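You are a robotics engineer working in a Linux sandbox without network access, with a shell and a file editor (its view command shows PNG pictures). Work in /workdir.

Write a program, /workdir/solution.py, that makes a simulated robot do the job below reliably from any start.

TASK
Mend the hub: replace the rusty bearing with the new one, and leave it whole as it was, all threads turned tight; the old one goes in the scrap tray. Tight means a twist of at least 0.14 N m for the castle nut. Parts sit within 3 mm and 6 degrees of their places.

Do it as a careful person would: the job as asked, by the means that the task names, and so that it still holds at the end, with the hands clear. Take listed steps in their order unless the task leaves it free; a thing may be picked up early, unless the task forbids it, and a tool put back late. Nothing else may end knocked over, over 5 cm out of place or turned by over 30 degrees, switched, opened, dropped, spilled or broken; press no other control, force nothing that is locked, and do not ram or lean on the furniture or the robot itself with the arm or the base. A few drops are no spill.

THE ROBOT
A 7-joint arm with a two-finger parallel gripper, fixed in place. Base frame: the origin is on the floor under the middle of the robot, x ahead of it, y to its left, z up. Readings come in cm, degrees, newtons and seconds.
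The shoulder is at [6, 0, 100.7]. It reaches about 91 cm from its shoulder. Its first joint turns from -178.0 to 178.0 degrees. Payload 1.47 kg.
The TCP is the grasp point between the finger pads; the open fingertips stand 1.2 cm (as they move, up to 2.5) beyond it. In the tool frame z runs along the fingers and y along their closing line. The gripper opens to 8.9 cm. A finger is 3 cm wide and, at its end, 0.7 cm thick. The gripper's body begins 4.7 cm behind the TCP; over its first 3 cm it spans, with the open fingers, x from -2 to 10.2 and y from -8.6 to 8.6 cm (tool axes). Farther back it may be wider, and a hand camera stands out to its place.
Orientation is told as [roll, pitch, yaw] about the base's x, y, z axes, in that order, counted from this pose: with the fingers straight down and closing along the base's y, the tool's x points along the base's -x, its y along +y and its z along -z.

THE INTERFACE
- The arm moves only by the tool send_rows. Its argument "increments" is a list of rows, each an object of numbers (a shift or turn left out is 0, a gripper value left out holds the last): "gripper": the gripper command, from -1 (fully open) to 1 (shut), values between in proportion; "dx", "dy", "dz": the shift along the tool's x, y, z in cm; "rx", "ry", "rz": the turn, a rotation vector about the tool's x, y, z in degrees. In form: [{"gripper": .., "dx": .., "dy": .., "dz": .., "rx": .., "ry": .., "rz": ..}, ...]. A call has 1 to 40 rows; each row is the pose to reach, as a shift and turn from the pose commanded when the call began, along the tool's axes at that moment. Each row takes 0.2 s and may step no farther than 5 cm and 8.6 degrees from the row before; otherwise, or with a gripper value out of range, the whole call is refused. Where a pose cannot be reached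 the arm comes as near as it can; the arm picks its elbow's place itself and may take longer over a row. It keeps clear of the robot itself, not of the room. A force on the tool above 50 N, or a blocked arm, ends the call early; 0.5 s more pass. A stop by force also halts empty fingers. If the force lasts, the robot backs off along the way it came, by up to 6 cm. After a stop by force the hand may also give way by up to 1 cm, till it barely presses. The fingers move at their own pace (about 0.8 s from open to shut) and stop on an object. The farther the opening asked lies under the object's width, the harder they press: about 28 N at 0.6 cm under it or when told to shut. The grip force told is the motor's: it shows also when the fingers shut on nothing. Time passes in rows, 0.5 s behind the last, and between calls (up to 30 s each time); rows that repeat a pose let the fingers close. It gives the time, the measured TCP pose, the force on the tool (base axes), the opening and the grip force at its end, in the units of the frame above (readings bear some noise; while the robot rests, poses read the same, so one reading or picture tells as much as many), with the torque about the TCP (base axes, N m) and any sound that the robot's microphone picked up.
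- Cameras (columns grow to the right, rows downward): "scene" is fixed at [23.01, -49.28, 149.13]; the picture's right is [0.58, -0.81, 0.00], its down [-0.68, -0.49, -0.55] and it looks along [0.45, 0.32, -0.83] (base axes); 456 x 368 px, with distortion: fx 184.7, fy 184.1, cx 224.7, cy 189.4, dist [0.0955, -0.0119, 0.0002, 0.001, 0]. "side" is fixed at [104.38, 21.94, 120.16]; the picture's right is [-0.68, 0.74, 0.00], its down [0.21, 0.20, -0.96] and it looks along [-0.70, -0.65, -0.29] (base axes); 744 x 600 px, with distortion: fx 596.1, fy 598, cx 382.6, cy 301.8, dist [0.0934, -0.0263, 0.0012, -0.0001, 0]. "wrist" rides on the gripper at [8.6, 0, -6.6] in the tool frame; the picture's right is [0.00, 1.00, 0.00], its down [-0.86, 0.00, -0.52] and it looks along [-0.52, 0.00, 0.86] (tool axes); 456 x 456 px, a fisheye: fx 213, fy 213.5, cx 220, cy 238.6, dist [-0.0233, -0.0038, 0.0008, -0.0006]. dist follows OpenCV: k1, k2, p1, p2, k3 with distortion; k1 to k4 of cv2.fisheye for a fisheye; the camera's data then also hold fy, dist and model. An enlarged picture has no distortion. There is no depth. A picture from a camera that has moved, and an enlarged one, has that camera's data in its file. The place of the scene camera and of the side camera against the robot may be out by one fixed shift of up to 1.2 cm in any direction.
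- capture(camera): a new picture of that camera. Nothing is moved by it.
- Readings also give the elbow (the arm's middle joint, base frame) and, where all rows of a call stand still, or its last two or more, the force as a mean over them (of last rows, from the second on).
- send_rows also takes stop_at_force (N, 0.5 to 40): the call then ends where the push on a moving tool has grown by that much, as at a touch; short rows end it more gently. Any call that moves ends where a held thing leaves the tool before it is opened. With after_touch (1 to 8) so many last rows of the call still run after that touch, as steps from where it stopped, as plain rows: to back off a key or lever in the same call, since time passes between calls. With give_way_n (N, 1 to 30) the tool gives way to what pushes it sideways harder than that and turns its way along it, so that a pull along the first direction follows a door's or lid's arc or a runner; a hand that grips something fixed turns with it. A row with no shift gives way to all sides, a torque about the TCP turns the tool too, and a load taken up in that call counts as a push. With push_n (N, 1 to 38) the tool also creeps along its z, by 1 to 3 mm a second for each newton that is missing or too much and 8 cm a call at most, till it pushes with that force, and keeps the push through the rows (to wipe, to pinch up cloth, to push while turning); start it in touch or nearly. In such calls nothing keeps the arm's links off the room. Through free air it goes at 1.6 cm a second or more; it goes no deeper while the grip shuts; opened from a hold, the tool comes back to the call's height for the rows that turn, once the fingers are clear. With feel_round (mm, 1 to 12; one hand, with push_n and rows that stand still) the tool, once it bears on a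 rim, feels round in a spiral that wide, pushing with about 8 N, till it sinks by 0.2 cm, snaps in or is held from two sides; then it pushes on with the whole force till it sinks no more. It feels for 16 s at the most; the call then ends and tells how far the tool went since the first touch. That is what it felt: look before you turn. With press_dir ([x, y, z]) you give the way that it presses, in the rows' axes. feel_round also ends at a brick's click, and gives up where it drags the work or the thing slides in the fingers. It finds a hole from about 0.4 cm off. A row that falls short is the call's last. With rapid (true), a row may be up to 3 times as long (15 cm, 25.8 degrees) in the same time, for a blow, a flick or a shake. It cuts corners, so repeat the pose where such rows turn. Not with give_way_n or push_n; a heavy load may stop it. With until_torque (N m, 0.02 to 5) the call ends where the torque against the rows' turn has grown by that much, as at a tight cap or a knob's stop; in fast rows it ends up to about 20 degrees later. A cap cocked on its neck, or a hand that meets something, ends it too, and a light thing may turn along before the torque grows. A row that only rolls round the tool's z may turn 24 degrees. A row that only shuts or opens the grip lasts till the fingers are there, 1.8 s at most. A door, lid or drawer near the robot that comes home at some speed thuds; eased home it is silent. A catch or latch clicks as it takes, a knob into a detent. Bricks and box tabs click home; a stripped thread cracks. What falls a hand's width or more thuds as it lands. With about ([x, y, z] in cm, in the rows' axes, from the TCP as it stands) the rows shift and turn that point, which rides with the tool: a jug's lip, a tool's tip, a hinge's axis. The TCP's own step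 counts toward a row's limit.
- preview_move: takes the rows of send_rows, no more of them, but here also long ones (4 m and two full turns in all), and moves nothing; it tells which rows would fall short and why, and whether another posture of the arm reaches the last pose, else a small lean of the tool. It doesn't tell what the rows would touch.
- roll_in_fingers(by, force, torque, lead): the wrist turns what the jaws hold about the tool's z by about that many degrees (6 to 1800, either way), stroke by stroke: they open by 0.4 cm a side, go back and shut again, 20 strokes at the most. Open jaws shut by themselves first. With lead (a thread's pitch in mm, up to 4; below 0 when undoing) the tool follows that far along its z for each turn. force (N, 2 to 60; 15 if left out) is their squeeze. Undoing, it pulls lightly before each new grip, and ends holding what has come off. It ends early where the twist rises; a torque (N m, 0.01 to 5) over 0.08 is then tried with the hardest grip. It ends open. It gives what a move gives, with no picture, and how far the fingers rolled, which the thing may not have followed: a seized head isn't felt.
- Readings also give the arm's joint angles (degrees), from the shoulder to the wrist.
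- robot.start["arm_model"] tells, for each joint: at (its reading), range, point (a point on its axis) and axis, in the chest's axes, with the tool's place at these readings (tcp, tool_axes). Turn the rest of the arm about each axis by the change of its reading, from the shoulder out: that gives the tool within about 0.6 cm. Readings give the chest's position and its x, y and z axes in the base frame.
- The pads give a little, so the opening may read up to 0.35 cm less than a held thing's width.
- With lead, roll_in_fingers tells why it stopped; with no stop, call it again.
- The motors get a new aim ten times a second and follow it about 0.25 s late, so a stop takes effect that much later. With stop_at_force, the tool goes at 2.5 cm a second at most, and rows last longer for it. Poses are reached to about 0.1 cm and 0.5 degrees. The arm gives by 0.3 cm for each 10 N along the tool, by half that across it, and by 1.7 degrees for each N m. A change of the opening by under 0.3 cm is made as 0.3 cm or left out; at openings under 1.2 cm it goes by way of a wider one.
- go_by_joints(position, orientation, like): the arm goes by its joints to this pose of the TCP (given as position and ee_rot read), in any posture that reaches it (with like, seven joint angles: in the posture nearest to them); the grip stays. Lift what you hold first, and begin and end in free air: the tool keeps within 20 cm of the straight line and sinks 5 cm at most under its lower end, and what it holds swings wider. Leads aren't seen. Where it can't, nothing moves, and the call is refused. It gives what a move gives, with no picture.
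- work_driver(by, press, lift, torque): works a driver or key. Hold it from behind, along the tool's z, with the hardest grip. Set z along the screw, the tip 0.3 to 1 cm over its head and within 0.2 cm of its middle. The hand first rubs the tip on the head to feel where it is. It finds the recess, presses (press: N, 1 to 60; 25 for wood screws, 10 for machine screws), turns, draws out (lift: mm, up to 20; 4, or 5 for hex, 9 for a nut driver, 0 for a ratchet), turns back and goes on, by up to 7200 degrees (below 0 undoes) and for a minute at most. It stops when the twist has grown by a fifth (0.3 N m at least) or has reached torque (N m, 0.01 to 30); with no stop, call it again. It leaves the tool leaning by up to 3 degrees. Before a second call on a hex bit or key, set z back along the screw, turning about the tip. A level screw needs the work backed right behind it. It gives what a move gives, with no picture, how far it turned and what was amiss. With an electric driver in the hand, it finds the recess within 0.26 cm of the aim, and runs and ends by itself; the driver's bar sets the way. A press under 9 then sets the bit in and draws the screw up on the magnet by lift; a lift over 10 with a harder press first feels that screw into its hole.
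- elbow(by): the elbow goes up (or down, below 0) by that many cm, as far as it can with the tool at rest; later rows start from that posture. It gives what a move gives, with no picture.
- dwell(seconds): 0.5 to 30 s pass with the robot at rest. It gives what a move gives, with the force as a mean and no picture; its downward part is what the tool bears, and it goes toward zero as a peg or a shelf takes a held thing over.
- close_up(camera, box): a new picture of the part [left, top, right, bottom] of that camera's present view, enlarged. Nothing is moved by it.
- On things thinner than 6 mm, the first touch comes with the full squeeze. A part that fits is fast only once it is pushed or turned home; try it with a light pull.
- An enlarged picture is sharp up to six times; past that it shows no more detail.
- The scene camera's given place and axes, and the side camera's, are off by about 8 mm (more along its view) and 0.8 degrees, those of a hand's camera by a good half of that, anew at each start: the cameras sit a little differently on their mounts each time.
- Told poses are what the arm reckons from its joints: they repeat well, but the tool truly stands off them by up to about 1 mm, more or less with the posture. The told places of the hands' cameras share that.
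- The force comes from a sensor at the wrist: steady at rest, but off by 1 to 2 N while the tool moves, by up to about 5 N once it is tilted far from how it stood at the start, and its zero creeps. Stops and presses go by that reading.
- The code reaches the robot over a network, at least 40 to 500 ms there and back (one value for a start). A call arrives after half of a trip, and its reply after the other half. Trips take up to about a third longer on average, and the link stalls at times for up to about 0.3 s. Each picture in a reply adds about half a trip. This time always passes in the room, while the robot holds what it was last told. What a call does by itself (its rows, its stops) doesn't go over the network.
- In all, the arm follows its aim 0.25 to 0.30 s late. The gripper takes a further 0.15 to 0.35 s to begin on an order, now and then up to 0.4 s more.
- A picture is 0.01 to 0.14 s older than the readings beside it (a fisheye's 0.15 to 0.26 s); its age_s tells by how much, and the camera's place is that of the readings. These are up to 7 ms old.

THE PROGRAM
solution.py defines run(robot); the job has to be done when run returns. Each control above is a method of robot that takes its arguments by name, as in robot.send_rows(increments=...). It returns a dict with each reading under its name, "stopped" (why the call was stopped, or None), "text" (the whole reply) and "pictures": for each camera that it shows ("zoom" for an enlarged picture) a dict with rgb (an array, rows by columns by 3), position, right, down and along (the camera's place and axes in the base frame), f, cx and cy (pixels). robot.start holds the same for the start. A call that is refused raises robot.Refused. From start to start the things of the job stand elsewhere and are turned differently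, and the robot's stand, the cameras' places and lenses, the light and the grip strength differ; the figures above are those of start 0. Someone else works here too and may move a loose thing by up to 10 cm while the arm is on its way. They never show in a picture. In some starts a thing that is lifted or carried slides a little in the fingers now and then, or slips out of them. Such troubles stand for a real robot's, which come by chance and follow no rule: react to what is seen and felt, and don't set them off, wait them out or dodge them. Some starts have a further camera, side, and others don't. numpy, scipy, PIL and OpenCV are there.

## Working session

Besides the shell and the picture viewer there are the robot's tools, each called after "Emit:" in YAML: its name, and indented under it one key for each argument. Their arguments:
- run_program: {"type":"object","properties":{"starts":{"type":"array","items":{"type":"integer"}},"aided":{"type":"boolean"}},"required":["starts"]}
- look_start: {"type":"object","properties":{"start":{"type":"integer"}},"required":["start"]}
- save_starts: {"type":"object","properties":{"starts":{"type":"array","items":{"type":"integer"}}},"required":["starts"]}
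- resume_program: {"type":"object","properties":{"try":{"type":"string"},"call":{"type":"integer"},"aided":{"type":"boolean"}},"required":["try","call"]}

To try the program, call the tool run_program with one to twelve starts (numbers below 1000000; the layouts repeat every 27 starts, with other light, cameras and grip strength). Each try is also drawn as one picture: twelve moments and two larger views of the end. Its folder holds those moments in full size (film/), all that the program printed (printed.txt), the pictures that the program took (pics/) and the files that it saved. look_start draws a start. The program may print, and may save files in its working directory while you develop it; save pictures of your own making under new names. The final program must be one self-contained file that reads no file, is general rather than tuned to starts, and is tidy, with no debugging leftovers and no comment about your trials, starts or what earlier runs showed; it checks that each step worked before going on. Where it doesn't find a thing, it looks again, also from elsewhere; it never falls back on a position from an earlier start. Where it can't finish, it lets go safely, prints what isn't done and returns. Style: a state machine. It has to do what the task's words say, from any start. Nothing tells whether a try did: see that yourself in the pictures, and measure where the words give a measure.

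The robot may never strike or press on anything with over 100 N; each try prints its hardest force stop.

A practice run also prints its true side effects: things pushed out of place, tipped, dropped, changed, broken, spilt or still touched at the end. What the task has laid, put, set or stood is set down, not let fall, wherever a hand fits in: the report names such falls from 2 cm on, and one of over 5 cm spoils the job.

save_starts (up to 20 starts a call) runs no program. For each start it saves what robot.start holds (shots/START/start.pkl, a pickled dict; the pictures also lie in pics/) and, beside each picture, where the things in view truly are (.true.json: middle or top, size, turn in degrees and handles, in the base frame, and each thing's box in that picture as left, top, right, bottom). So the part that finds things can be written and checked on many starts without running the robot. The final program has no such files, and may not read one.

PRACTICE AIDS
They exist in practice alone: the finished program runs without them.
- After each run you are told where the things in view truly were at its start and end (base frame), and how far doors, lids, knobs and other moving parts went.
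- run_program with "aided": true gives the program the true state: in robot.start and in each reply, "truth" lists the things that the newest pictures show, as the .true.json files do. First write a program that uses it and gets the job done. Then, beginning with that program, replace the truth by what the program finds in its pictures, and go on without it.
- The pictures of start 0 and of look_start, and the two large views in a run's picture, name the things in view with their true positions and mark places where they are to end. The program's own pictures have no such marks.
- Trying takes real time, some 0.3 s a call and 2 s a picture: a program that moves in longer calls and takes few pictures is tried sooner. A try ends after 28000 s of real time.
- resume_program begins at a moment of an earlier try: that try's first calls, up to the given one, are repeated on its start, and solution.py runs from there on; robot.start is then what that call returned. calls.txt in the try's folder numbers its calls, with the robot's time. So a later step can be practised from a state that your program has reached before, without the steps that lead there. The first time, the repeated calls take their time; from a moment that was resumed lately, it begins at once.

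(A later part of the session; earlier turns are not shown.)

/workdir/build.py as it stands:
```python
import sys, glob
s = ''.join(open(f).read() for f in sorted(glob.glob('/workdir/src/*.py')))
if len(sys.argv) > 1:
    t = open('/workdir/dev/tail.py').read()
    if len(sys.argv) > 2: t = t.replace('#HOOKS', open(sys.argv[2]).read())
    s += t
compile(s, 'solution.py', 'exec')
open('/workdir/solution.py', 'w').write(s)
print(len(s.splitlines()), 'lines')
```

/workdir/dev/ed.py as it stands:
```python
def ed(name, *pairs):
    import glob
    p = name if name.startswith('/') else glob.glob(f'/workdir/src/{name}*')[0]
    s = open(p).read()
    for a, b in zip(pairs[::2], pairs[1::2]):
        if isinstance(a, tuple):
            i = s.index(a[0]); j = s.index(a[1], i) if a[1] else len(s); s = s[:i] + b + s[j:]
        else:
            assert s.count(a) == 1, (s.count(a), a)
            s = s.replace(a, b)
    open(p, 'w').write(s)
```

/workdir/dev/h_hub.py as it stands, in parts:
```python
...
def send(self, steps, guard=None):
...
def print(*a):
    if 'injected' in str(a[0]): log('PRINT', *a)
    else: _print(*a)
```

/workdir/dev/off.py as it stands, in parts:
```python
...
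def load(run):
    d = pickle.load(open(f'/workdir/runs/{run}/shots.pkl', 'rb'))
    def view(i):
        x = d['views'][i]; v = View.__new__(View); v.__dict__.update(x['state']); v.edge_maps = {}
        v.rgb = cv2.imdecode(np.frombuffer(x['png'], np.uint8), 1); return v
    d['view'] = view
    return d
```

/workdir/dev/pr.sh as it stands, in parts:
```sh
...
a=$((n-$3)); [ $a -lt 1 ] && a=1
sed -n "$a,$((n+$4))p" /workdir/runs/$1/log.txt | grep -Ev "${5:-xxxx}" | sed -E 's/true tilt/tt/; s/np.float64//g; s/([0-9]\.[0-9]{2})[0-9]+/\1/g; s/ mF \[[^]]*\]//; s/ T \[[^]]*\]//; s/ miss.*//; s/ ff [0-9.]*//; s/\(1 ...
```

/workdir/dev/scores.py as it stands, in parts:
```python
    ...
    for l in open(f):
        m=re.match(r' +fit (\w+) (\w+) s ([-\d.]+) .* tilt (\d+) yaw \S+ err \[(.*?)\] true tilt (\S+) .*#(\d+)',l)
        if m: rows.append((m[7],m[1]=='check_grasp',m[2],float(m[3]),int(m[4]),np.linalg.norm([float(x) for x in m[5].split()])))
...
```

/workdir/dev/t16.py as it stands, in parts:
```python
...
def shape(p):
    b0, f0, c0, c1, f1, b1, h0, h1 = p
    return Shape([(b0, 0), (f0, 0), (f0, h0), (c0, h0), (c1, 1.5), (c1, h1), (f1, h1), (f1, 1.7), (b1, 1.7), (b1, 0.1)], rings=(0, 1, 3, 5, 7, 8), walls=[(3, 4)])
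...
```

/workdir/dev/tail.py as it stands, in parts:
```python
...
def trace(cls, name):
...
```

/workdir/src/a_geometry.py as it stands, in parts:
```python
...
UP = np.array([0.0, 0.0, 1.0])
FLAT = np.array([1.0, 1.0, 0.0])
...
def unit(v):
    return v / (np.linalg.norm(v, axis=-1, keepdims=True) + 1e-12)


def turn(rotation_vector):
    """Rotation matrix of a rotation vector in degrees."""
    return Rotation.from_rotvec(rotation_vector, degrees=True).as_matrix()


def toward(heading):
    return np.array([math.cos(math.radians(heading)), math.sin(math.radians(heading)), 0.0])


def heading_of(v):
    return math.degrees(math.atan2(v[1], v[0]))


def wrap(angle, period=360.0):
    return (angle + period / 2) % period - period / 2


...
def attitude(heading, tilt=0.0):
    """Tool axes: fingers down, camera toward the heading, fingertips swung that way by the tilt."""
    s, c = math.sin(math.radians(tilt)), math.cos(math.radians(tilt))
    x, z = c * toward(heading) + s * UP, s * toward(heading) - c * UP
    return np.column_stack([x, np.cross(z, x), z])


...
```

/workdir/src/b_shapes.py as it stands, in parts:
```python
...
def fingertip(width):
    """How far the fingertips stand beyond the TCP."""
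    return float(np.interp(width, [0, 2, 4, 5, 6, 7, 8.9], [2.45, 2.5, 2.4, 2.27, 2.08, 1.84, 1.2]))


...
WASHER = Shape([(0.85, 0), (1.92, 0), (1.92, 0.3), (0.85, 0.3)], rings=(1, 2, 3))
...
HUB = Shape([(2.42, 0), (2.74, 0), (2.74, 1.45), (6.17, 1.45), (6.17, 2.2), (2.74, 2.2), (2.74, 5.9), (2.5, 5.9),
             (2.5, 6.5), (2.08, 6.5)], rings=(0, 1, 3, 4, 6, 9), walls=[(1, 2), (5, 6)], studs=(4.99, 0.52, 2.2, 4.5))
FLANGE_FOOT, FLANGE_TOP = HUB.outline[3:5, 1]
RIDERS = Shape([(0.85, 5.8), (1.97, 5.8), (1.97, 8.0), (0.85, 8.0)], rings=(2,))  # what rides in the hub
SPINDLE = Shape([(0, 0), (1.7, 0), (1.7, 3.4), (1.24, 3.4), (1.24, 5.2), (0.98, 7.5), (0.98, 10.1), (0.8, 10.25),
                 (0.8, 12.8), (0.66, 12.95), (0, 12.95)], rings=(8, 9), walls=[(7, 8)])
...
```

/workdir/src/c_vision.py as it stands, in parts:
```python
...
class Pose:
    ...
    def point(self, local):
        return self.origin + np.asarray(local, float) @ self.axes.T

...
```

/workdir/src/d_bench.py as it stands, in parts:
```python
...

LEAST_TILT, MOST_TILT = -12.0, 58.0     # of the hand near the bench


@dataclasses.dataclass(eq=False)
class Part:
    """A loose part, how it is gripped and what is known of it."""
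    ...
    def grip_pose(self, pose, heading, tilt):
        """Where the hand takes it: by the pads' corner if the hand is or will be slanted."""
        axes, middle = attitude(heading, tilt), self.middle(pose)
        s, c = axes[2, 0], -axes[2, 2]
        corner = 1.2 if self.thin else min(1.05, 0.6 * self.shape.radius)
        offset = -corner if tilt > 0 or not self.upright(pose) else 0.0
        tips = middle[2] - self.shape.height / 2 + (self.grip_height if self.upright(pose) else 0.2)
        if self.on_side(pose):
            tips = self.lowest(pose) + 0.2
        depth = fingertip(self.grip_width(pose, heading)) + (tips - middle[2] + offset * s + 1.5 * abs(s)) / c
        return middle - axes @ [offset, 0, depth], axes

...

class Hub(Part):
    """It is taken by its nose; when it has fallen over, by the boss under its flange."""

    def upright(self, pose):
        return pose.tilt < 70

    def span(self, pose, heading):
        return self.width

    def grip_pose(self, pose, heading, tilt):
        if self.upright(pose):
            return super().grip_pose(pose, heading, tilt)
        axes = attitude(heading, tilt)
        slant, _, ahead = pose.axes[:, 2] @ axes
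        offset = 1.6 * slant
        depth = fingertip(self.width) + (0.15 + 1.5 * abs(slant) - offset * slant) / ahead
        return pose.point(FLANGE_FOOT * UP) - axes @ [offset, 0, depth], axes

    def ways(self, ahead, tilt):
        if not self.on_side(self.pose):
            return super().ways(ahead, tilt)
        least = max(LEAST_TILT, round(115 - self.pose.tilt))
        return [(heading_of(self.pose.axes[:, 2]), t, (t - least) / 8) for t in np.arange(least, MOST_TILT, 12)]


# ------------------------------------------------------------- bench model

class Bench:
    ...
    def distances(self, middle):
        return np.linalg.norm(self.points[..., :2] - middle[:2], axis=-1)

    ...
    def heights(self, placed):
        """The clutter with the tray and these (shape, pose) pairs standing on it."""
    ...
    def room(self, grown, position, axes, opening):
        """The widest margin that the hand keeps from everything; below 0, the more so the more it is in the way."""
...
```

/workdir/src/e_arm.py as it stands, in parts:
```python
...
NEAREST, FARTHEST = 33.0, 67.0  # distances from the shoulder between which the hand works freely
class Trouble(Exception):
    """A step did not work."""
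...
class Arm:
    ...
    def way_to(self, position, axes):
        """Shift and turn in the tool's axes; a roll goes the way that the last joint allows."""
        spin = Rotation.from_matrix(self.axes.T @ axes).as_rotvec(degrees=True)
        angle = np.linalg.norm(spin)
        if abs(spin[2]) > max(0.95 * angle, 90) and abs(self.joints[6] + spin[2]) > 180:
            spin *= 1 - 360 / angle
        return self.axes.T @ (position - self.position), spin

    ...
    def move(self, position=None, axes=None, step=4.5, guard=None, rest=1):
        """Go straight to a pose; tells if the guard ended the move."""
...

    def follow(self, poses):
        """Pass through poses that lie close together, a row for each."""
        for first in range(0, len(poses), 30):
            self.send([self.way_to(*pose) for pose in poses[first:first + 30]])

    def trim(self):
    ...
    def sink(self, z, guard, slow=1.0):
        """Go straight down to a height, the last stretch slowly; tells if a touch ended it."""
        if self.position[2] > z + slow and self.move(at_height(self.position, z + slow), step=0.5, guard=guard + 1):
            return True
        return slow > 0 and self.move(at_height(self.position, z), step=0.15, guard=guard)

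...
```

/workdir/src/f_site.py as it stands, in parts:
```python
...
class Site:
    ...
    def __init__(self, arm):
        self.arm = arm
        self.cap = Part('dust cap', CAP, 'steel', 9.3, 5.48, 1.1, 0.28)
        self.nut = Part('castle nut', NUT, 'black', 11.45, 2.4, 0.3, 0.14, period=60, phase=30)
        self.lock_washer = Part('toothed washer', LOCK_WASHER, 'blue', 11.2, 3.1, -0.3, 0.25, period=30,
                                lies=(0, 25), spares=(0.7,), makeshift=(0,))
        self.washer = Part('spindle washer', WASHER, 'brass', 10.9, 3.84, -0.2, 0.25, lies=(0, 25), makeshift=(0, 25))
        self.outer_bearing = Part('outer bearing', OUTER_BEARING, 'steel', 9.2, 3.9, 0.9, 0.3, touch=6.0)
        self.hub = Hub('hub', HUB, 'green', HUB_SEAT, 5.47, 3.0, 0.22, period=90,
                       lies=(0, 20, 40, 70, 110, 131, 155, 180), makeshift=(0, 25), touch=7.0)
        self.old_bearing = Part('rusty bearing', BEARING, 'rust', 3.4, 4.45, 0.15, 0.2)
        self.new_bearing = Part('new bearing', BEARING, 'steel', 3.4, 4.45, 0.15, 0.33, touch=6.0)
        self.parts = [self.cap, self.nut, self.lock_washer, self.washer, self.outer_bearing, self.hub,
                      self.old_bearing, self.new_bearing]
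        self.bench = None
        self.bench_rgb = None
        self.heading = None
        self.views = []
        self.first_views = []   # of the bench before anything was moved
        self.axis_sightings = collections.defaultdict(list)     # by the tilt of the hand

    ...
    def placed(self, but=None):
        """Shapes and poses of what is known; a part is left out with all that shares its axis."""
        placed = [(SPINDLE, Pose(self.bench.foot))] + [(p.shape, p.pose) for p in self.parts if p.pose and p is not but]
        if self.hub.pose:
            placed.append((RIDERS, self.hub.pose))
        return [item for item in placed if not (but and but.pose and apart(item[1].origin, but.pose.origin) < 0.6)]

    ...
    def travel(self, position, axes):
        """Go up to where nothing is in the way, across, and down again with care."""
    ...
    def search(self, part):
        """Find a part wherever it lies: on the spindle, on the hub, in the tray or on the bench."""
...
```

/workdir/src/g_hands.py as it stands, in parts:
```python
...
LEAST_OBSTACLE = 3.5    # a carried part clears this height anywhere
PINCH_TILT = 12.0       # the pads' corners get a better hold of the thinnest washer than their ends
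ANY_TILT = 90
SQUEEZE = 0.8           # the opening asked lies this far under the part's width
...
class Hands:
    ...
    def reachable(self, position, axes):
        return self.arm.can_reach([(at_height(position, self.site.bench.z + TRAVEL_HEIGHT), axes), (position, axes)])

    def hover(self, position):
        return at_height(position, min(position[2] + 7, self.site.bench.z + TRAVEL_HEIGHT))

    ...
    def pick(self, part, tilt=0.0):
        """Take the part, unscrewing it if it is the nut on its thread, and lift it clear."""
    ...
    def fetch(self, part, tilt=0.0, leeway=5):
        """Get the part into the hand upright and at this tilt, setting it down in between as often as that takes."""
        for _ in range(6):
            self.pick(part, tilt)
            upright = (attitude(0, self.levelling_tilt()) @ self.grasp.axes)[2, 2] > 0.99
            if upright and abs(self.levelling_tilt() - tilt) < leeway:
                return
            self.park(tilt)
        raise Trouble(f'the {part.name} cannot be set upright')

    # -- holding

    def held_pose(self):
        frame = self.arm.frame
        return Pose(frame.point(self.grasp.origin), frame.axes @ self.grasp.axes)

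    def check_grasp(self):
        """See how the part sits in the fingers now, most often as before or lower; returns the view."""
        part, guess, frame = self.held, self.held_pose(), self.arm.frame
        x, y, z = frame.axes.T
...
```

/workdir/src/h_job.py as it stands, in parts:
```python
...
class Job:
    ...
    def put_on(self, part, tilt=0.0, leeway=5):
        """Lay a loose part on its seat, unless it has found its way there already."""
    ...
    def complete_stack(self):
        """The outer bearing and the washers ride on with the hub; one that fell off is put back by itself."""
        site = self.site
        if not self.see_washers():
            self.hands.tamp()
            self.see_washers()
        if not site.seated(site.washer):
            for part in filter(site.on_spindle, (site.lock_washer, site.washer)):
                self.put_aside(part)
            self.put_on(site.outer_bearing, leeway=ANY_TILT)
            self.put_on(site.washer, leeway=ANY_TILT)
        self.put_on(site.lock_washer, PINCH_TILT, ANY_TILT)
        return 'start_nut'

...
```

```bash
cd /workdir; n=$(grep -n "DROP" runs/051_start8/log.txt | head -1 | cut -d: -f1); sed -n "$n,\$p" runs/051_start8/log.txt | grep -Ev "^  (send|prev|go_b)|fit (check|look|see_axis)|likely|survey|see_tray|tray \[" | sed -E 's/true tilt/tt/; s/np.float64//g; s/([0-9]\.[0-9]{2})[0-9]+/\1/g; s/ +/ /g' | grep -v "fit examine" | cut -c1-150 | awk '/fit best/{b=$0; c++; next} {if(c>0){print "   (" c " fits) " b; c=0} print}' | head -120
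```

```text
PRINT DROP hub from h 14.4 r 4.8 went [-12.34 1.31 3.92] tilt 132 t 412.3
PRINT Trouble with lifting the hub off: injected
STATE recover injected t 412.3
 > let_go t 412.3
 > go_home t 415.6
STATE take_hub_off t 420.8
 > pick hub 0.0 t 420.8
 > straddle hub 0.0 t 420.8
 > search hub t 420.8
 > examine hub [58.48 21.53 74.38] t 420.8
   (9 fits)  fit best hub s 0.12 [62.85 22. 79.56] moved [-0. 0. 0.] tilt 136 yaw 34 err [15.36 -2.78 -0.69] tt 132 yaw 152.0 #37
 < examine False
 > examine hub [45.98 23.03 74.38] t 469.9
   (9 fits)  fit best hub s 0.45 [48.19 21.8 80.07] moved [0. 0. 0.] tilt 132 yaw -27 err [ 0.03 0.06 -0.01] tt 132 yaw 152.0 #43
 < examine True
 > choose_way hub 0.0 t 481.5
 < choose_way Way(heading=148.46, tilt=(-12.0), spare=1.6)
 fit fit_turned hub s 0.45 [48.21 21.71 80.07] moved [ 0.02 -0.08 0. ] tilt 132 yaw -27 err [ 0.05 -0.03 -0.01] tt 132 yaw 152.0 #45
 > lift t 519.5
 > choose_place [7] ((58.0), 0.0) t 522.8
 < choose_place (array([64.48, 6.03, 73.98]), 29.98)
 > descend [64.48 6.03 73.98] 29.98 [1] t 522.8
 < descend 2.02
PRINT Trouble with lifting the hub off: something is under the hub
STATE recover something is under the hub t 545.1
 > let_go t 545.1
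 > lift t 545.1
 > choose_place [2] ((58.0), 0.0) t 548.4
 < choose_place (array([29.98, 38.53, 73.98]), 89.98)
 > descend [29.98 38.53 73.98] 89.98 [1] t 548.4
 < descend 1.99
 > release t 573.4
 > go_home t 584.8
STATE take_hub_off t 592.0
 > pick hub 0.0 t 592.0
 > straddle hub 0.0 t 592.0
 > search hub t 592.0
 > examine hub [29.98 35.53 74.38] t 592.0
   (9 fits)  fit best hub s 0.51 [30.09 35.84 80.47] moved [-0. -0. -0.] tilt 180 yaw -133 err [-0.02 0.04 0.02] tt 180 yaw 90.0 #52
 < examine True
 > choose_way hub 0.0 t 602.1
 < choose_way Way(heading=(-43.35), tilt=-12.0, spare=1.6)
   (4 fits)  fit best hub s 0.50 [30.06 35.85 80.47] moved [-0.02 -0.02 0. ] tilt 180 yaw -77 err [-0.05 0.06 0.02] tt 180 yaw 90.0 #57
PRINT Trouble with lifting the hub off: the hub does not stay where it is seen
STATE recover the hub does not stay where it is seen t 652.9
 > let_go t 652.9
 > go_home t 656.9
STATE take_hub_off t 662.2
 > pick hub 0.0 t 662.2
 > straddle hub 0.0 t 662.2
 > choose_way hub 0.0 t 662.2
 < choose_way Way(heading=(-77.37), tilt=-12.0, spare=1.6)
   (2 fits)  fit best hub s 0.49 [30.13 35.84 80.47] moved [ 0.03 -0.02 0. ] tilt 180 yaw -90 err [0.02 0.04 0.02] tt 180 yaw 90.0 #59
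 > lift t 687.8
 > choose_place [2] ((58.0), 0.0) t 690.8
 < choose_place (array([29.98, 35.53, 73.98]), 89.98)
 > descend [29.98 35.53 73.98] 89.98 [1] t 690.8
 < descend -0.02
 > release t 717.0
 > go_home t 726.1
 > pick hub 0.0 t 733.2
 > straddle hub 0.0 t 733.2
 > search hub t 733.2
 > examine hub [29.98 32.53 73.98] t 733.2
   (9 fits)  fit best hub s 0.14 [30.81 33. 81.63] moved [-0. -0. -0.] tilt 150 yaw -56 err [-0.22 -1.41 0.91] tt 132 yaw -94.0 #63
 < examine False
 > examine hub [29.98 36.03 74.38] t 782.7
 < examine False
 > examine hub [42.48 43.03 73.98] t 799.9
   (9 fits)  fit best hub s 0.15 [42.64 46.64 79.02] moved [-0.02 0. -0.02] tilt 123 yaw 37 err [12.97 8.16 -0.63] tt 132 yaw -94.0 #72
 < examine False
 > examine hub [40.98 17.03 73.98] t 816.1
   (9 fits)  fit best hub s 0.16 [39.24 13.51 78.61] moved [-0.01 -0.01 -0.03] tilt 125 yaw -92 err [ 9.05 -19.61 -1.13] tt 132 yaw -94.0 #74
 < examine False
PRINT Trouble with lifting the hub off: the hub was not found
STATE recover the hub was not found t 844.9
 > let_go t 844.9
 > go_home t 863.0
STATE take_hub_off t 868.7
 > pick hub 0.0 t 868.7
 > straddle hub 0.0 t 868.7
 > search hub t 868.7
 > examine hub [29.98 32.53 74.38] t 868.7
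   (9 fits)  fit best hub s 0.52 [30.31 33.4 80.03] moved [-0. 0. 0.] tilt 132 yaw -92 err [ 0.02 0.01 -0.05] tt 132 yaw -94.0 #76
 < examine True
 > choose_way hub 0.0 t 872.7
 < choose_way Way(heading=92.17, tilt=(0.0), spare=1.6)
 fit fit_turned hub s 0.47 [30.28 33.36 80.03] moved [-0.03 -0.04 0. ] tilt 132 yaw -92 err [-0.01 -0.04 -0.05] tt 132 yaw -94.0 #77
 > lift t 902.0
 > choose_place [8] ((58.0), 0.0) t 905.8
 < choose_place (array([64.48, 6.03, 73.98]), 29.98)
 > descend [64.48 6.03 73.98] 29.98 [1] t 905.8
 < descend 0.38
 > release t 934.4
 > go_home t 943.3
 > pick hub 0.0 t 949.8
 > straddle hub 0.0 t 949.8
 > search hub t 949.8
 > examine hub [61.98 4.53 73.98] t 949.8
   (9 fits)  fit best hub s 0.52 [61.9 4.31 80.04] moved [-0. -0. -0.] tilt 132 yaw -148 err [-0.07 0.03 -0.03] tt 132 yaw -153.0 #81
 < examine True
 > choose_way hub 0.0 t 960.4
 < choose_way Way(heading=33.10, tilt=(-12.0), spare=1.6)
 fit fit_turned hub s 0.49 [61.88 4.3 80.04] moved [-0.02 -0.01 0. ] tilt 132 yaw -148 err [-0.09 0.01 -0.03] tt 132 yaw -153.0 #83
 > lift t 1000.2
 > choose_place [8] ((58.0), 0.0) t 1003.5
 < choose_place (array([64.48, 6.03, 73.98]), 29.98)
 > descend [64.48 6.03 73.98] 29.98 [1] t 1003.5
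PRINT Trouble with lifting the hub off: the part slipped out of the fingers
STATE recover the part slipped out of the fingers t 1008.8
 > let_go t 1008.8
 > go_home t 1012.5
STATE take_hub_off t 1019.8
 > pick hub 0.0 t 1019.8
 > straddle hub 0.0 t 1019.8
 > search hub t 1019.8
 > examine hub [61.98 4.53 73.98] t 1019.8
   (9 fits)  fit best hub s 0.07 [60.45 0.17 79.3 ] moved [-0.01 -0. -0.01] tilt 66 yaw 33 err [-8.15 -4.86 3.43] tt 180 yaw 127.0 #85
 < examine False
 > examine hub [70.98 7.53 74.38] t 1067.8
```

```bash
cd /workdir; n=$(grep -n "STATE complete_stack" runs/051_start2/log.txt | head -1 | cut -d: -f1); sed -n "$n,\$p" runs/051_start2/log.txt | grep -E -B2 "PRINT|choose_way Way" | grep -Ev "^--|> choose_way|STATE|straddle" | sed -E 's/true tilt/tt/; s/np.float64//g; s/([0-9]\.[0-9]{2})[0-9]+/\1/g; s/ j \[[^]]*\]//; s/ +/ /g; s/Trouble with putting the outer bearing and the washers back//' | cut -c1-170 | head -64; python - <<'E'
import pickle
d=pickle.load(open('runs/051_start2/shots.pkl','rb'))
print(len(d['ims']))
E
```

```text
 < choose_way Way(heading=(164.94), tilt=0.0, spare=1.6)
 send 4 t: 892.7 p [55.03,6.51,76.44] r [0.4,0.1,-15.1] F [-0.9,1.0,6.6] mF [-0.65,1.01,6.11] T [0.15,-0.1,0.01] w 5.52 ff 1.8 miss [0.05 0.01 0.07]
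 send 3 t: 895.5 p [55.29,6.6,76.88] r [-0.3,-0.5,-14.8] F [0.4,2.5,11.8] mF [0.11,2.48,11.12] T [-0.22,-0.02,-0.01] w 2.88 ff 10.3 miss [0.31 0.1 0.51]
PRINT : the fingers did not close on the spindle washer
 < choose_way Way(heading=(14.94), tilt=0.0, spare=1.6)
 send 4 t: 979.8 p [54.55,5.74,83.38] r [-0.1,0.4,-165.4] F [-0.7,0.3,-0.2] mF [-0.54,0.3,-0.15] T [-0.07,-0.09,-0.01] w 5.4 ff 0.1 miss [ 0.05 -0.04 0.01]
 send 14 4 t: 983.2 p [54.64,5.75,77.9] r [0.0,0.8,-165.2] F [-0.5,0.1,-0.3] T [-0.04,-0.07,-0.01] w 5.4 ff 0.1 stopped in row 14: TOUCH 
PRINT : the fingers were stopped above the spindle washer
 < choose_way Way(heading=(194.94), tilt=0.0, spare=1.6)
 send 2 t: 1075.2 p [54.69,5.83,76.43] r [0.0,0.2,15.3] F [-2.8,0.4,5.6] T [0.06,-0.08,0.03] w 5.52 ff 1.6 miss [0.04 0.03 0.3 ]
 send 3 t: 1078.0 p [55.0,5.91,76.83] r [-0.7,-0.4,15.3] F [-1.0,1.1,1.9] mF [-1.31,0.47,9.78] T [-0.11,-0.06,-0.01] w 3.04 ff 0.0 stopped in row 3: the held thing left t
PRINT : the arm was stopped: stopped in row 3: the held thing left the tool; the commanded pose is now the measured one
 < choose_way Way(heading=(-0.05), tilt=25, spare=1.6)
 < examine True
 < choose_way Way(heading=(-0.05), tilt=25, spare=1.6)
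 send 4 t: 1176.3 p [55.34,4.56,83.66] r [-0.1,25.0,179.7] F [-0.6,0.7,0.1] mF [-0.64,0.53,0.15] T [-0.11,-0.05,-0.05] w 5.44 ff 0.0 miss [ 0.03 -0.02 0.02]
 send 13 4 t: 1178.5 p [55.25,4.62,80.96] r [-0.3,25.2,179.7] F [-0.1,0.2,-0.1] T [-0.06,0.0,-0.03] w 5.44 ff 0.0 stopped in row 8: TOUCH 
PRINT : the fingers were stopped above the spindle washer
 < choose_way Way(heading=(194.94), tilt=0.0, spare=1.6)
 send 13 4 t: 1266.8 p [55.26,4.58,77.19] r [0.3,0.1,14.8] F [-0.4,0.1,-0.2] T [-0.04,-0.06,0.0] w 5.48 ff 0.1 miss [-0.02 -0. -0.05]
 send 8 3 t: 1268.3 p [55.26,4.54,76.96] r [0.3,0.2,14.8] F [-0.7,0.1,0.1] T [-0.08,-0.03,-0.02] w 5.48 ff 0.3 stopped in row 4: TOUCH 
PRINT : the fingers were stopped above the spindle washer
 < choose_way Way(heading=(329.94), tilt=0.0, spare=1.6)
 < examine True
 < choose_way Way(heading=(29.94), tilt=25, spare=1.6)
 send 4 t: 1362.8 p [55.26,4.66,83.66] r [0.3,24.9,-149.8] F [0.1,0.3,-0.1] mF [-0.17,0.34,-0.05] T [-0.06,0.02,-0.03] w 5.44 ff 0.0 miss [-0.02 0.01 -0.01]
 send 14 4 t: 1364.7 p [55.25,4.61,81.67] r [0.3,24.8,-149.8] F [-0.5,0.4,0.8] T [-0.1,0.06,-0.05] w 5.44 ff 0.1 stopped in row 6: TOUCH 
PRINT : the fingers were stopped above the spindle washer
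 < choose_way Way(heading=(329.94), tilt=0.0, spare=1.6)
 send 4 t: 1441.4 p [55.2,4.53,83.28] r [0.1,0.1,149.8] F [0.1,0.6,0.0] mF [-0.08,0.44,0.1] T [-0.11,0.04,-0.01] w 5.48 ff 0.1 miss [ 0.06 -0.03 0.02]
 send 13 4 t: 1443.0 p [55.2,4.52,81.88] r [0.0,0.1,149.8] F [-0.1,0.2,1.4] T [-0.09,-0.02,-0.02] w 5.48 ff 0.1 stopped in row 5: TOUCH 
PRINT : the fingers were stopped above the spindle washer
 < choose_way Way(heading=(44.94), tilt=0.0, spare=1.6)
 send 2 t: 1518.3 p [55.15,4.55,83.3] r [-0.1,-0.1,-135.1] F [0.0,0.4,0.3] T [-0.09,0.0,-0.01] w 5.44 ff 0.1 miss [0.02 0.02 0.04]
 send 13 4 t: 1520.0 p [55.15,4.55,81.89] r [-0.1,0.0,-135.1] F [0.3,0.5,1.0] T [-0.08,0.01,-0.01] w 5.44 ff 0.1 stopped in row 5: TOUCH 
PRINT : the fingers were stopped above the spindle washer
 < choose_way Way(heading=(329.94), tilt=25, spare=1.6)
 send 4 t: 1598.7 p [55.35,4.45,83.65] r [-0.3,24.7,150.0] F [0.0,0.6,0.1] mF [-0.19,0.65,0.26] T [-0.11,0.01,-0.04] w 5.44 ff 0.1 miss [ 0.07 -0.07 -0.02]
 send 13 4 t: 1600.5 p [55.31,4.49,81.82] r [-0.4,24.7,149.9] F [-0.3,0.4,1.3] T [-0.1,-0.02,-0.04] w 5.44 ff 0.1 stopped in row 6: TOUCH 
PRINT : the fingers were stopped above the spindle washer
 < choose_way Way(heading=(224.94), tilt=0.0, spare=1.6)
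 send 2 t: 1678.4 p [55.19,4.63,83.28] r [-0.3,0.1,45.0] F [0.3,0.4,0.0] T [-0.08,0.05,-0.01] w 5.48 ff 0.1 miss [-0. 0.04 0.02]
 send 14 4 t: 1680.1 p [55.3,4.63,81.86] r [-0.4,0.1,45.0] F [-0.1,0.5,1.3] T [-0.07,0.04,-0.01] w 5.48 ff 0.1 stopped in row 5: TOUCH 
PRINT : the fingers were stopped above the spindle washer
 < choose_way Way(heading=(-0.05), tilt=25, spare=1.6)
 send 2 t: 1764.0 p [55.34,4.64,76.82] r [-0.5,25.1,180.0] F [-0.9,0.8,4.7] T [0.01,0.1,-0.03] w 5.48 ff 0.3 miss [0.04 0.05 0.28]
 send 3 t: 1765.9 p [55.57,4.55,77.21] r [-0.4,25.6,-180.0] F [-2.2,-0.1,12.4] mF [-1.94,0.38,10.18] T [-0.17,0.14,-0.07] w 2.92 ff 3.8 miss [ 0.27 -0.04 0.67]
PRINT : the fingers did not close on the spindle washer
 < choose_way Way(heading=(299.94), tilt=0.0, spare=1.6)
 send 4 t: 1839.8 p [55.11,4.21,83.23] r [-0.2,-0.2,120.2] F [-0.1,0.5,-0.3] mF [0.12,0.45,-0.03] T [-0.11,-0.01,-0.02] w 5.48 ff 0.2 miss [-0.03 -0.01 -0.03]
 send 14 4 t: 1841.5 p [55.16,4.22,81.88] r [-0.2,-0.1,120.2] F [-0.2,0.6,0.8] T [-0.15,0.01,-0.01] w 5.48 ff 0.1 stopped in row 5: TOUCH 
PRINT : the fingers were stopped above the spindle washer
 REFUSED go_by_joints it found no way there; nothing moved
 go_b 0 t: 1851.8 p [37.99,5.03,108.18] r [0.0,20.1,-180.0] F [0.4,0.5,-0.2] T [-0.1,0.04,-0.04] w 6.68 ff 0.0 
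PRINT Not done: putting the outer bearing and the washers back; putting the castle nut back; tightening the castle nut; pressing the dust cap on; making sure that the rus
161
```

```bash
cd /workdir; ls -lt dev | head -30; for f in $(ls -t dev/h_*.py | sed -n 2,4p); do echo "== $f"; cat $f; done; for r in runs/04[3-8]_*; do echo "== $r"; cut -c1-160 $r/printed.txt | head -16; done
```

```text
total 212
-rw-r--r-- 1 agent agent   406 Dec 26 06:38 h_tamp.py
-rw-r--r-- 1 agent agent  1440 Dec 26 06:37 t16.py
-rw-r--r-- 1 agent agent   698 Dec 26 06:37 t15.py
-rw-r--r-- 1 agent agent   934 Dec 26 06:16 slips.py
-rw-r--r-- 1 agent agent   726 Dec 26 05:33 t14.py
-rw-r--r-- 1 agent agent  1887 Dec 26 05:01 h_hub.py
-rw-r--r-- 1 agent agent  1729 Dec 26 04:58 t13.py
-rw-r--r-- 1 agent agent  1237 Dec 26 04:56 t12.py
-rw-r--r-- 1 agent agent  1618 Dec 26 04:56 t11.py
-rw-r--r-- 1 agent agent  1050 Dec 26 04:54 mounts.py
-rw-r--r-- 1 agent agent  1416 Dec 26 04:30 t10.py
-rw-r--r-- 1 agent agent   643 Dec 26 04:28 h_p.py
-rw-r--r-- 1 agent agent  1739 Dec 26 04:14 h_drops.py
-rw-r--r-- 1 agent agent   781 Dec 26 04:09 off.py
-rw-r--r-- 1 agent agent   801 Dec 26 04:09 scores.py
-rwxr-xr-x 1 agent agent   541 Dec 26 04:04 pr.sh
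-rw-r--r-- 1 agent agent  6599 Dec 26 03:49 tail.py
-rw-r--r-- 1 agent agent   824 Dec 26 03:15 h_back.py
-rwxr-xr-x 1 agent agent   298 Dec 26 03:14 lg.sh
-rw-r--r-- 1 agent agent   439 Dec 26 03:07 ed.py
-rw-r--r-- 1 agent agent   734 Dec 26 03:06 show.py
-rw-r--r-- 1 agent agent  1015 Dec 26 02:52 t9.py
-rw-r--r-- 1 agent agent   931 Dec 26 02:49 t8.py
-rw-r--r-- 1 agent agent  1408 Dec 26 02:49 core.py
-rw-r--r-- 1 agent agent  1591 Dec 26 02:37 t7.py
-rw-r--r-- 1 agent agent  1466 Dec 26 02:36 t6.py
-rw-r--r-- 1 agent agent  3104 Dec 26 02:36 t5.py
-rw-r--r-- 1 agent agent  1667 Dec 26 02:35 t4.py
-rw-r--r-- 1 agent agent  2231 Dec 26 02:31 t3.py
== dev/h_hub.py
ATTEMPTS = 12
RATE = dict(cap=0.05, nut=0.05, brg=0.04)
MAXDROP = dict(cap=2, nut=2, brg=4)
RATE = dict(hub=0.0); MAXDROP = dict(hub=1)
def want(job, part, steps):
    return part is job.site.hub and job.hands.held_pose().tilt < 10 and len(steps) > 14 and np.linalg.norm(steps[-1][0][:2]) > 10
RNG = [None]; NDROP = collections.Counter()
_send = Arm.send
def send(self, steps, guard=None):
    job = J[0]
    if RNG[0] is None: RNG[0] = np.random.default_rng(int(self.first_view.rgb.sum()))
    part = job and job.hands.held
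    if part and self.held_width:
        k = SN[id(part.shape)]
        dist = np.linalg.norm(steps[-1][0]); high = part.lowest(job.hands.held_pose()) - job.site.bench.z
        if NDROP[k] < MAXDROP.get(k, 0) and want(job, part, steps):
            n = RNG[0].integers(2, 11)
            NDROP[k] += 1
            rows = [self.row(*s) for s in steps[:min(n + 2, 36)]]
            g = 1 - 2 * (self.held_width + 0.7) / FULL_OPENING
            for r in rows[n - 1:]: r['gripper'] = g
            rows += [rows[-1]] * 4
            self.note(self.robot.send_rows(increments=rows), resync=True)
            self.opening = self.held_width + 0.7
            p = job.hands.held_pose()
            self.note(self.robot.dwell(seconds=3)); self.robot.capture(camera='scene')
            t = min((TRUTH[n] for n in TN[id(part.shape)] if n in TRUTH and (k != 'brg' or n == part.name)), key=lambda t: 0, default={})
            print('DROP', part.name, 'from h %.1f r %.1f' % (part.lowest(p) - job.site.bench.z, apart(p.origin, job.site.bench.foot)), 'went', np.array(t.get('centre', [0, 0, 0])) - at_height(p.origin, job.site.bench.z), 'tilt', t.get('tilt'), 't', self.reply['t'])
            raise Slipped('injected')
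    return _send(self, steps, guard)
Arm.send = send
_print = print
def print(*a):
    if 'injected' in str(a[0]): log('PRINT', *a)
    else: _print(*a)
== dev/h_p.py
def _fh(self):
    arm = self.arm
    gs = self.site.hub_guesses()
    g = next(gs); print('guess', g, arm.shoulder)
    az = heading_of(g - arm.shoulder)
    for dz in (34,):
      for like in ([az, -25, 0, 100, 0, 60, 0], [az, 0, 0, 100, 0, 60, 0], [az, -25, 0, 130, 0, 60, 0], None):
        p = at_height(g - 22 * toward(az), 74 + dz)
        try:
            r = self.robot.go_by_joints(position=p.tolist(), orientation=ee_rot_of(attitude(az, 35)), **({'like': like} if like else {}))
            print('ok', p, like, r['joint angles'])
        except self.robot.Refused as e: print('no', p, like, e)
    return 'done'
Job.find_hub = _fh
== dev/h_drops.py
ATTEMPTS = 12
RATE = dict(cap=0.05, nut=0.05, brg=0.04)
MAXDROP = dict(cap=2, nut=2, brg=4)
#RATES
RNG = [None]; NDROP = collections.Counter()
_send = Arm.send
def send(self, steps, guard=None):
    job = J[0]
    if RNG[0] is None: RNG[0] = np.random.default_rng(int(self.first_view.rgb.sum()))
    part = job and job.hands.held
    if part and self.held_width:
        k = SN[id(part.shape)]
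        dist = np.linalg.norm(steps[-1][0]); high = part.lowest(job.hands.held_pose()) - job.site.bench.z
        if NDROP[k] < MAXDROP.get(k, 0) and RNG[0].random() < 1 - math.exp(-RATE.get(k, 0) * dist * 0.6):
            n = RNG[0].integers(len(steps)) + 1
            NDROP[k] += 1
            rows = [self.row(*s) for s in steps[:min(n + 2, 36)]]
            g = 1 - 2 * (self.held_width + 0.7) / FULL_OPENING
            for r in rows[n - 1:]: r['gripper'] = g
            rows += [rows[-1]] * 4
            self.note(self.robot.send_rows(increments=rows), resync=True)
            self.opening = self.held_width + 0.7
            p = job.hands.held_pose()
            self.note(self.robot.dwell(seconds=3)); self.robot.capture(camera='scene')
            t = min((TRUTH[n] for n in TN[id(part.shape)] if n in TRUTH and (k != 'brg' or n == part.name)), key=lambda t: 0, default={})
            print('DROP', part.name, 'from h %.1f r %.1f' % (part.lowest(p) - job.site.bench.z, apart(p.origin, job.site.bench.foot)), 'went', np.array(t.get('centre', [0, 0, 0])) - at_height(p.origin, job.site.bench.z), 'tilt', t.get('tilt'), 't', self.reply['t'])
            raise Slipped('injected')
    return _send(self, steps, guard)
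Arm.send = send
_print = print
def print(*a):
    if 'injected' in str(a[0]): log('PRINT', *a)
    else: _print(*a)
== runs/043_start14
3.7 0.15 2.3 | 76.41 F0.4 w3.64 ff0 | 76.60 F7.3 w2.63 ff1 | 76.68 F2.2 w2.27 ff0 LEFT
3.7 0.0 2.3 | 76.44 F0.7 w3.67 ff0 | 76.66 F3.4 w2.27 ff0 | 77.95 F0.0 w2.27 ff0
3.7 0.15 2.7 | 76.43 F0.7 w3.67 ff0 | 76.65 F5.8 w2.66 ff0 | 77.77 F-0.1 w2.74 ff0
3.7 0.3 2.3 | 76.43 F0.5 w3.71 ff0 | 76.66 F8.1 w1.94 ff2 | 77.61 F0.5 w2.30 ff0
4.7 0.0 2.3 | 76.31 F0.4 w4.72 ff0 | 76.67 F5.0 w2.30 ff0 | 77.81 F0.1 w2.30 ff0
4.7 0.15 2.3 | 76.32 F0.7 w4.72 ff0 | 76.64 F7.0 w2.30 ff0 | 77.64 F0.4 w2.30 ff0
3.7 0.15 2.3 | 76.42 F0.4 w3.71 ff0 | 76.66 F6.4 w2.30 ff0 | 77.75 F0.3 w2.30 ff0
== runs/044_start14
0 0.15 (3.38, 3.05) | 76.43 F4.1 w3.28 ff1 76.56 F5.7 w3.10 ff1 | 78.10 F0.6 w3.02 ff0
0 0.3 (3.38, 3.05, 2.72) | 76.42 F4.7 w3.35 ff0 76.58 F6.2 w3.10 ff1 76.63 F7.6 w2.74 ff0 | 77.85 F0.5 w2.66 ff0
0 0.3 (3.3, 2.98) | 76.43 F5.1 w3.31 ff0 76.56 F6.9 w3.02 ff1 | 77.89 F0.2 w2.95 ff0
0 0.6 (3.3, 2.98) | 76.41 F10.2 w3.35 ff3 76.58 F2.9 w2.99 ff0 LEFT | 78.23 F0.3 w2.99 ff0
0 0.6 (3.2, 2.88) | 76.47 F10.7 w3.17 ff1 76.61 F10.2 w2.92 ff1 | 77.58 F0.2 w2.88 ff0
0 0.9 (2.3,) | 76.50 F12.3 w3.20 ff1 | 77.31 F0.3 w2.20 ff0 LEFT
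15 0.15 (3.38, 3.05) | 76.44 F5.2 w3.46 ff1 76.59 F6.6 w3.13 ff1 | 78.05 F0.7 w3.10 ff0
15 0.3 (3.38, 3.05, 2.72) | 76.43 F5.6 w3.46 ff1 76.48 F5.1 w3.13 ff1 76.65 F7.5 w2.66 ff3 | 77.96 F0.3 w2.74 ff0
15 0.3 (3.3, 2.98) | 76.43 F4.9 w3.35 ff1 76.61 F5.0 w3.02 ff0 | 77.95 F0.1 w2.99 ff0
15 0.6 (3.3, 2.98) | 76.42 F10.8 w3.38 ff2 76.65 F0.2 w2.92 ff0 LEFT | 78.48 F0.3 w2.92 ff0
15 0.6 (3.2, 2.88) | 76.45 F10.8 w3.28 ff2 76.67 F0.5 w2.84 ff0 LEFT | 78.46 F0.2 w2.84 ff0
15 0.9 (2.3,) | 76.61 F13.9 w2.41 ff0 | 77.32 F0.3 w1.69 ff0 LEFT
== runs/045_start14
0 0 [0.01 0.02] w | 76.38 F3.3 T[-0.05 -0.02] w3.96 ff0 | 76.66 F8.1 T[-0.08 -0.01] w2.38 ff1 |  w2.63 ff0
1.2 0 [-0.11  0.  ] | 76.41 F3.0 T[-0.17 -0.03] w3.96 ff0 | 76.65 F7.4 T[-0.18 -0.06] w2.59 ff1 |  w2.56 ff0
-1.2 0 [-0.01  0.02] | 76.42 F3.0 T[-0.04 -0.07] w3.96 ff0 | 76.65 F6.3 T[ 0.05 -0.02] w2.59 ff1 |  w2.56 ff0
0 4 [-0.03 -0.05] | 76.46 F3.6 T[ 0.01 -0.11] w3.96 ff0 | 76.70 F5.6 T[-0.01 -0.04] w2.59 ff0 |  w2.59 ff0
0 -4 [-0.04 -0.06] | 76.45 F5.4 T[-0.04 -0.07] w4.00 ff0 | 76.71 F7.0 T[-0.06  0.05] w2.41 ff0 |  w2.41 ff0
0 12 [-0.02  0.07] | 76.61 F3.3 T[-0.05 -0.07] w4.03 ff0 | 76.73 F4.1 T[-0.13 -0.08] w3.02 ff16 |  w3.02 ff16
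0 -12 [-0.   -0.02] | 76.59 F3.1 T[-0.09  0.03] w4.03 ff0 | 76.82 F0.5 T[-0.09 -0.01] w2.56 ff0 LEFT |  w2.56 ff0
0 30 [-0.07 -0.01] | 76.82 F2.9 T[-0.1  -0.05] w3.96 ff0 | 76.89 F5.8 T[-0.12 -0.04] w2.56 ff0 |  w2.56 ff0
0 -30 [-0.04  0.01] | 77.71 F0.5 T[-0.02  0.04] w3.96 ff0 | 77.71 F0.6 T[-0.03  0.07] w2.56 ff0 |  w2.56 ff0
== runs/046_start14
8 -1.2 0.25 0 | 76.56 F3.2 w3.96 ff0 | 76.67 F4.3 w3.02 ff18 | HELD
8 -1.2 0.25 15 | 76.58 F3.0 w4.03 ff0 | 76.84 F7.6 w2.27 ff2 | -
12 -1.2 0.25 0 | 76.63 F3.5 w4.03 ff0 | 76.70 F4.1 w3.02 ff17 | HELD
12 -1.2 0.25 15 | 76.65 F5.5 w4.03 ff0 | 76.73 F5.6 w3.02 ff19 | -
12 -1.45 0.25 0 | 76.63 F3.3 w4.03 ff0 | 76.73 F4.9 w3.02 ff17 | -
12 -1.0 0.25 15 | 76.63 F4.2 w4.00 ff0 | 76.77 F6.3 w2.99 ff17 | -
12 -1.2 0.45 0 | 76.63 F7.8 w4.00 ff0 | 76.73 F7.1 w3.02 ff17 | HELD
12 -1.2 0.45 15 | 76.62 F5.8 w4.07 ff0 | 76.71 F7.5 w3.10 ff15 | -
12 -1.2 0.1 0 | 76.65 F2.1 w4.03 ff1 | 76.74 F4.6 w3.02 ff16 | -
18 -1.3 0.25 0 | 76.71 F4.3 w4.00 ff1 | 76.81 F4.9 w3.02 ff16 | HELD
18 -1.3 0.25 15 | 76.73 F3.4 w4.03 ff0 | 76.81 F5.2 w3.02 ff18 | -
-12 1.2 0.25 0 | 76.61 F3.7 w3.96 ff0 | 76.69 F5.1 w3.02 ff16 | -
-12 1.2 0.25 15 | 76.62 F5.0 w4.03 ff0 | 76.87 F7.6 w2.23 ff2 | -
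25 -1.4 0.25 0 | 76.79 F3.0 w3.96 ff0 | 76.87 F4.4 w3.02 ff16 | HELD
0 0 0.25 15 | 76.38 F3.8 w4.00 ff0 | 76.64 F7.0 w2.63 ff0 | -
0 -1.2 0.25 0 | 76.37 F3.8 w4.03 ff0 | 76.64 F8.4 w2.63 ff1 | -
== runs/047_start14
12 -1.2 0.35 2.3 | 76.62 F5.1 w3.96 ff0 | 76.74 F5.8 w3.02 ff17 | HELD
12 -1.05 0.35 2.6 | 76.64 F5.3 w4.03 ff0 | 76.72 F5.9 w3.02 ff14 | HELD
16 -1.2 0.35 2.3 | 76.70 F5.0 w4.03 ff0 | 76.79 F6.6 w3.02 ff18 | -
16 -1.2 0.35 2.6 | 76.70 F4.6 w3.96 ff0 | 76.78 F5.9 w3.02 ff18 | HELD
16 -1.05 0.35 2.3 | 76.68 F4.9 w4.03 ff0 | 76.78 F8.1 w3.02 ff15 | -
21 -1.05 0.35 2.3 | 76.77 F4.8 w3.96 ff0 | 76.84 F6.0 w3.02 ff16 | -
21 -1.25 0.35 2.3 | 76.76 F4.9 w3.96 ff0 | 77.04 F1.3 w2.27 ff0 LEFT | -
21 -1.25 0.35 2.6 | 76.75 F5.6 w4.00 ff0 | 76.84 F6.8 w3.10 ff17 | -
8 -1.05 0.35 2.3 | 76.58 F5.0 w3.96 ff0 | 76.85 F8.0 w2.30 ff1 | -
8 -1.05 0.35 2.6 | 76.57 F4.1 w3.96 ff0 | 76.85 F0.6 w2.56 ff0 LEFT | -
16 -1.25 0.5 2.3 | 76.70 F7.1 w3.96 ff1 | 76.82 F7.6 w3.10 ff17 | -
16 -1.25 0.5 2.6 | 77.07 F0.2 w3.96 ff0 | 77.12 F0.3 w2.56 ff0 | -
16 -1.25 0.5 2.8 | 76.71 F7.5 w3.96 ff0 | 76.80 F7.1 w3.02 ff18 | -
== runs/048_start0
12 -1.2 0.35 2.3 | 76.70 F7.1 w3.99 ff1 | 76.80 F9.5 w3.04 ff23 | HELD
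12 -1.05 0.35 2.6 | 76.69 F7.3 w4.03 ff0 | 76.80 F9.1 w3.04 ff16 | -
Traceback (most recent call last):
  File "solution.py", line 17, in run
    t = next(t for t in robot.capture(camera='wrist')['truth'] if 'lock' in t['name'])
StopIteration
```

```bash
cd /workdir; cp -r src /workdir/dev/src_before_tip; cd dev; cat > /tmp/e.py <<'E'
from ed import ed
ed('d_',
("class Hub(Part):", "# ------------------------------------------------------------- bench model"),
'''class Hub(Part):
    """It is taken by its nose, also when it leans on something; once fallen over, it has to be tipped back."""

    def upright(self, pose):
        return pose.tilt < 70

    def ways(self, ahead, tilt):
        return super().ways(ahead, tilt) if self.upright(self.pose) else []


''',
"""        corner = 1.2 if self.thin else min(1.05, 0.6 * self.shape.radius)
        offset = -corner if tilt > 0 or not self.upright(pose) else 0.0
""",
"""        offset = -min(1.05, 0.6 * self.shape.radius) if tilt > 0 or not self.upright(pose) else 0.0
        if self.thin:
            offset = -1.2 * np.sign(tilt)
""",
"""LEAST_TILT, MOST_TILT = -12.0, 58.0     # of the hand near the bench
""",
"""LEAST_TILT, MOST_TILT = -12.0, 58.0     # of the hand near the bench
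PINCH_TILT = 12.0                       # the pads' corners get a better hold of a washer than their ends
""")
ed('e_',
'''    def follow(self, poses):
        """Pass through poses that lie close together, a row for each."""
        for first in range(0, len(poses), 30):
            self.send([self.way_to(*pose) for pose in poses[first:first + 30]])
''',
'''    def follow(self, poses, guard=None):
        """Pass through poses that lie close together, a row for each, unless the guard ends that."""
        for first in range(0, len(poses), 30):
            if self.send([self.way_to(*pose) for pose in poses[first:first + 30]], guard):
                return
''')
ed('f_',
"""lies=(0, 25), spares=(0.7,), makeshift=(0,))""", """lies=(0, 25), spares=(0.7,), makeshift=(-PINCH_TILT, 20))""",
"""        self.washer = Part('spindle washer', WASHER, 'brass', 10.9, 3.84, -0.2, 0.25, lies=(0, 25), makeshift=(0, 25))
""",
"""        self.washer = Part('spindle washer', WASHER, 'brass', 10.9, 3.84, -0.2, 0.25,
                           lies=(0, 25), spares=(0.7,), makeshift=(-PINCH_TILT, 20))
""")
ed('g_',
"""PINCH_TILT = 12.0       # the pads' corners get a better hold of the thinnest washer than their ends
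""", "",
'''        for _ in range(6):
            self.pick(part, tilt)
''',
'''        if part is self.site.hub:
            self.right_hub()
        for _ in range(6):
            self.pick(part, tilt)
''',
'''    # -- holding
''',
'''    def tip(self, hinge, handle, way, angle, offset):
        """Tip something over a hinge: the fingertips keep this offset from a point of it, and push."""
        arm, site, bench = self.arm, self.site, self.site.bench
        arm.opening = 2.0
        offset = offset + fingertip(arm.opening) * UP
        path = [hinge + turn(a * np.cross(UP, way)) @ (handle - hinge) + offset for a in np.arange(-4, angle, 3)]
        grown = bench.grown(site.placed(but=site.hub))
        ahead = site.heading + wrap(heading_of(way) - site.heading, 180)
        choices = [axes for axes in (attitude(ahead), attitude(ahead + 180)) if self.reachable(path[0], axes)]
        if not choices:
            raise Trouble('the hub is out of reach')
        axes = max(choices, key=lambda axes: min(bench.room(grown, path[i], axes, arm.opening) for i in (0, -1)))
        site.travel(self.hover(path[0]), axes)
        arm.sink(path[0][2], guard=4, slow=0)
        arm.follow([(position, axes) for position in path], guard=15)
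        arm.move(self.hover(arm.position), step=2.0)

    def right_hub(self):
        """Tip a hub that has fallen over from its nose onto its side, and from there onto its foot."""
        site, bench, hub = self.site, self.site.bench, self.site.hub
        for _ in range(5):
            if hub.pose is None:
                site.search(hub)
            pose, axis = hub.pose, hub.pose.axes[:, 2]
            if hub.upright(pose):
                return
            if pose.tilt > 160:
                way = self.clearest_way(pose.origin)
                hinge = pose.point(HUB.height * UP) + NOSE_RADIUS * way
                self.tip(hinge, pose.point(FLANGE_FOOT * UP) + 5.3 * way, way, 44, 1.5 * way)
            else:
                way, rim = -unit(FLAT * axis), HUB.radius * unit(UP - axis[2] * axis)
                hinge = pose.point(FLANGE_TOP * UP) - rim
                self.tip(hinge, hinge + 2 * rim, way, pose.tilt - 72, -1.5 * way - 2 * UP)
            hub.pose, hub.last_seen = None, hinge + (1 if pose.tilt > 160 else HUB.radius) * way
        raise Trouble('the hub cannot be set upright')

    def clearest_way(self, place):
        """The direction in which the hub has most room to roll over from a place."""
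        bench = self.site.bench
        reach = bench.distances(self.arm.shoulder)
        taken = bench.heights(self.site.placed(but=self.site.hub)) + ((reach < NEAREST) | (reach > FARTHEST))
        ways = [toward(heading) for heading in range(0, 360, 20)]
        return min(ways, key=lambda way: sum(taken[bench.distances(place + d * way) < 8].sum() for d in (7, 14)))

    # -- holding
''')
ed('b_', """FLANGE_FOOT, FLANGE_TOP = HUB.outline[3:5, 1]
""", """FLANGE_FOOT, FLANGE_TOP = HUB.outline[3:5, 1]
NOSE_RADIUS = HUB.outline[8, 0]
""")
ed('h_', """            self.put_on(site.washer, leeway=ANY_TILT)
""", """            self.put_on(site.washer, PINCH_TILT, ANY_TILT)
""")
E
PYTHONPATH=. python /tmp/e.py; cd ..; sed -e 's/n = RNG\[0\].integers(2, 11)/n = RNG[0].integers(3, 7)/' -e 's/^ATTEMPTS = 12/ATTEMPTS = 8/' dev/h_hub.py > dev/h_hub2.py; cat >> dev/h_hub2.py <<'E'
trace(Hands, 'tip')
E
python build.py dev dev/h_hub2.py
```

```text
1939 lines
```

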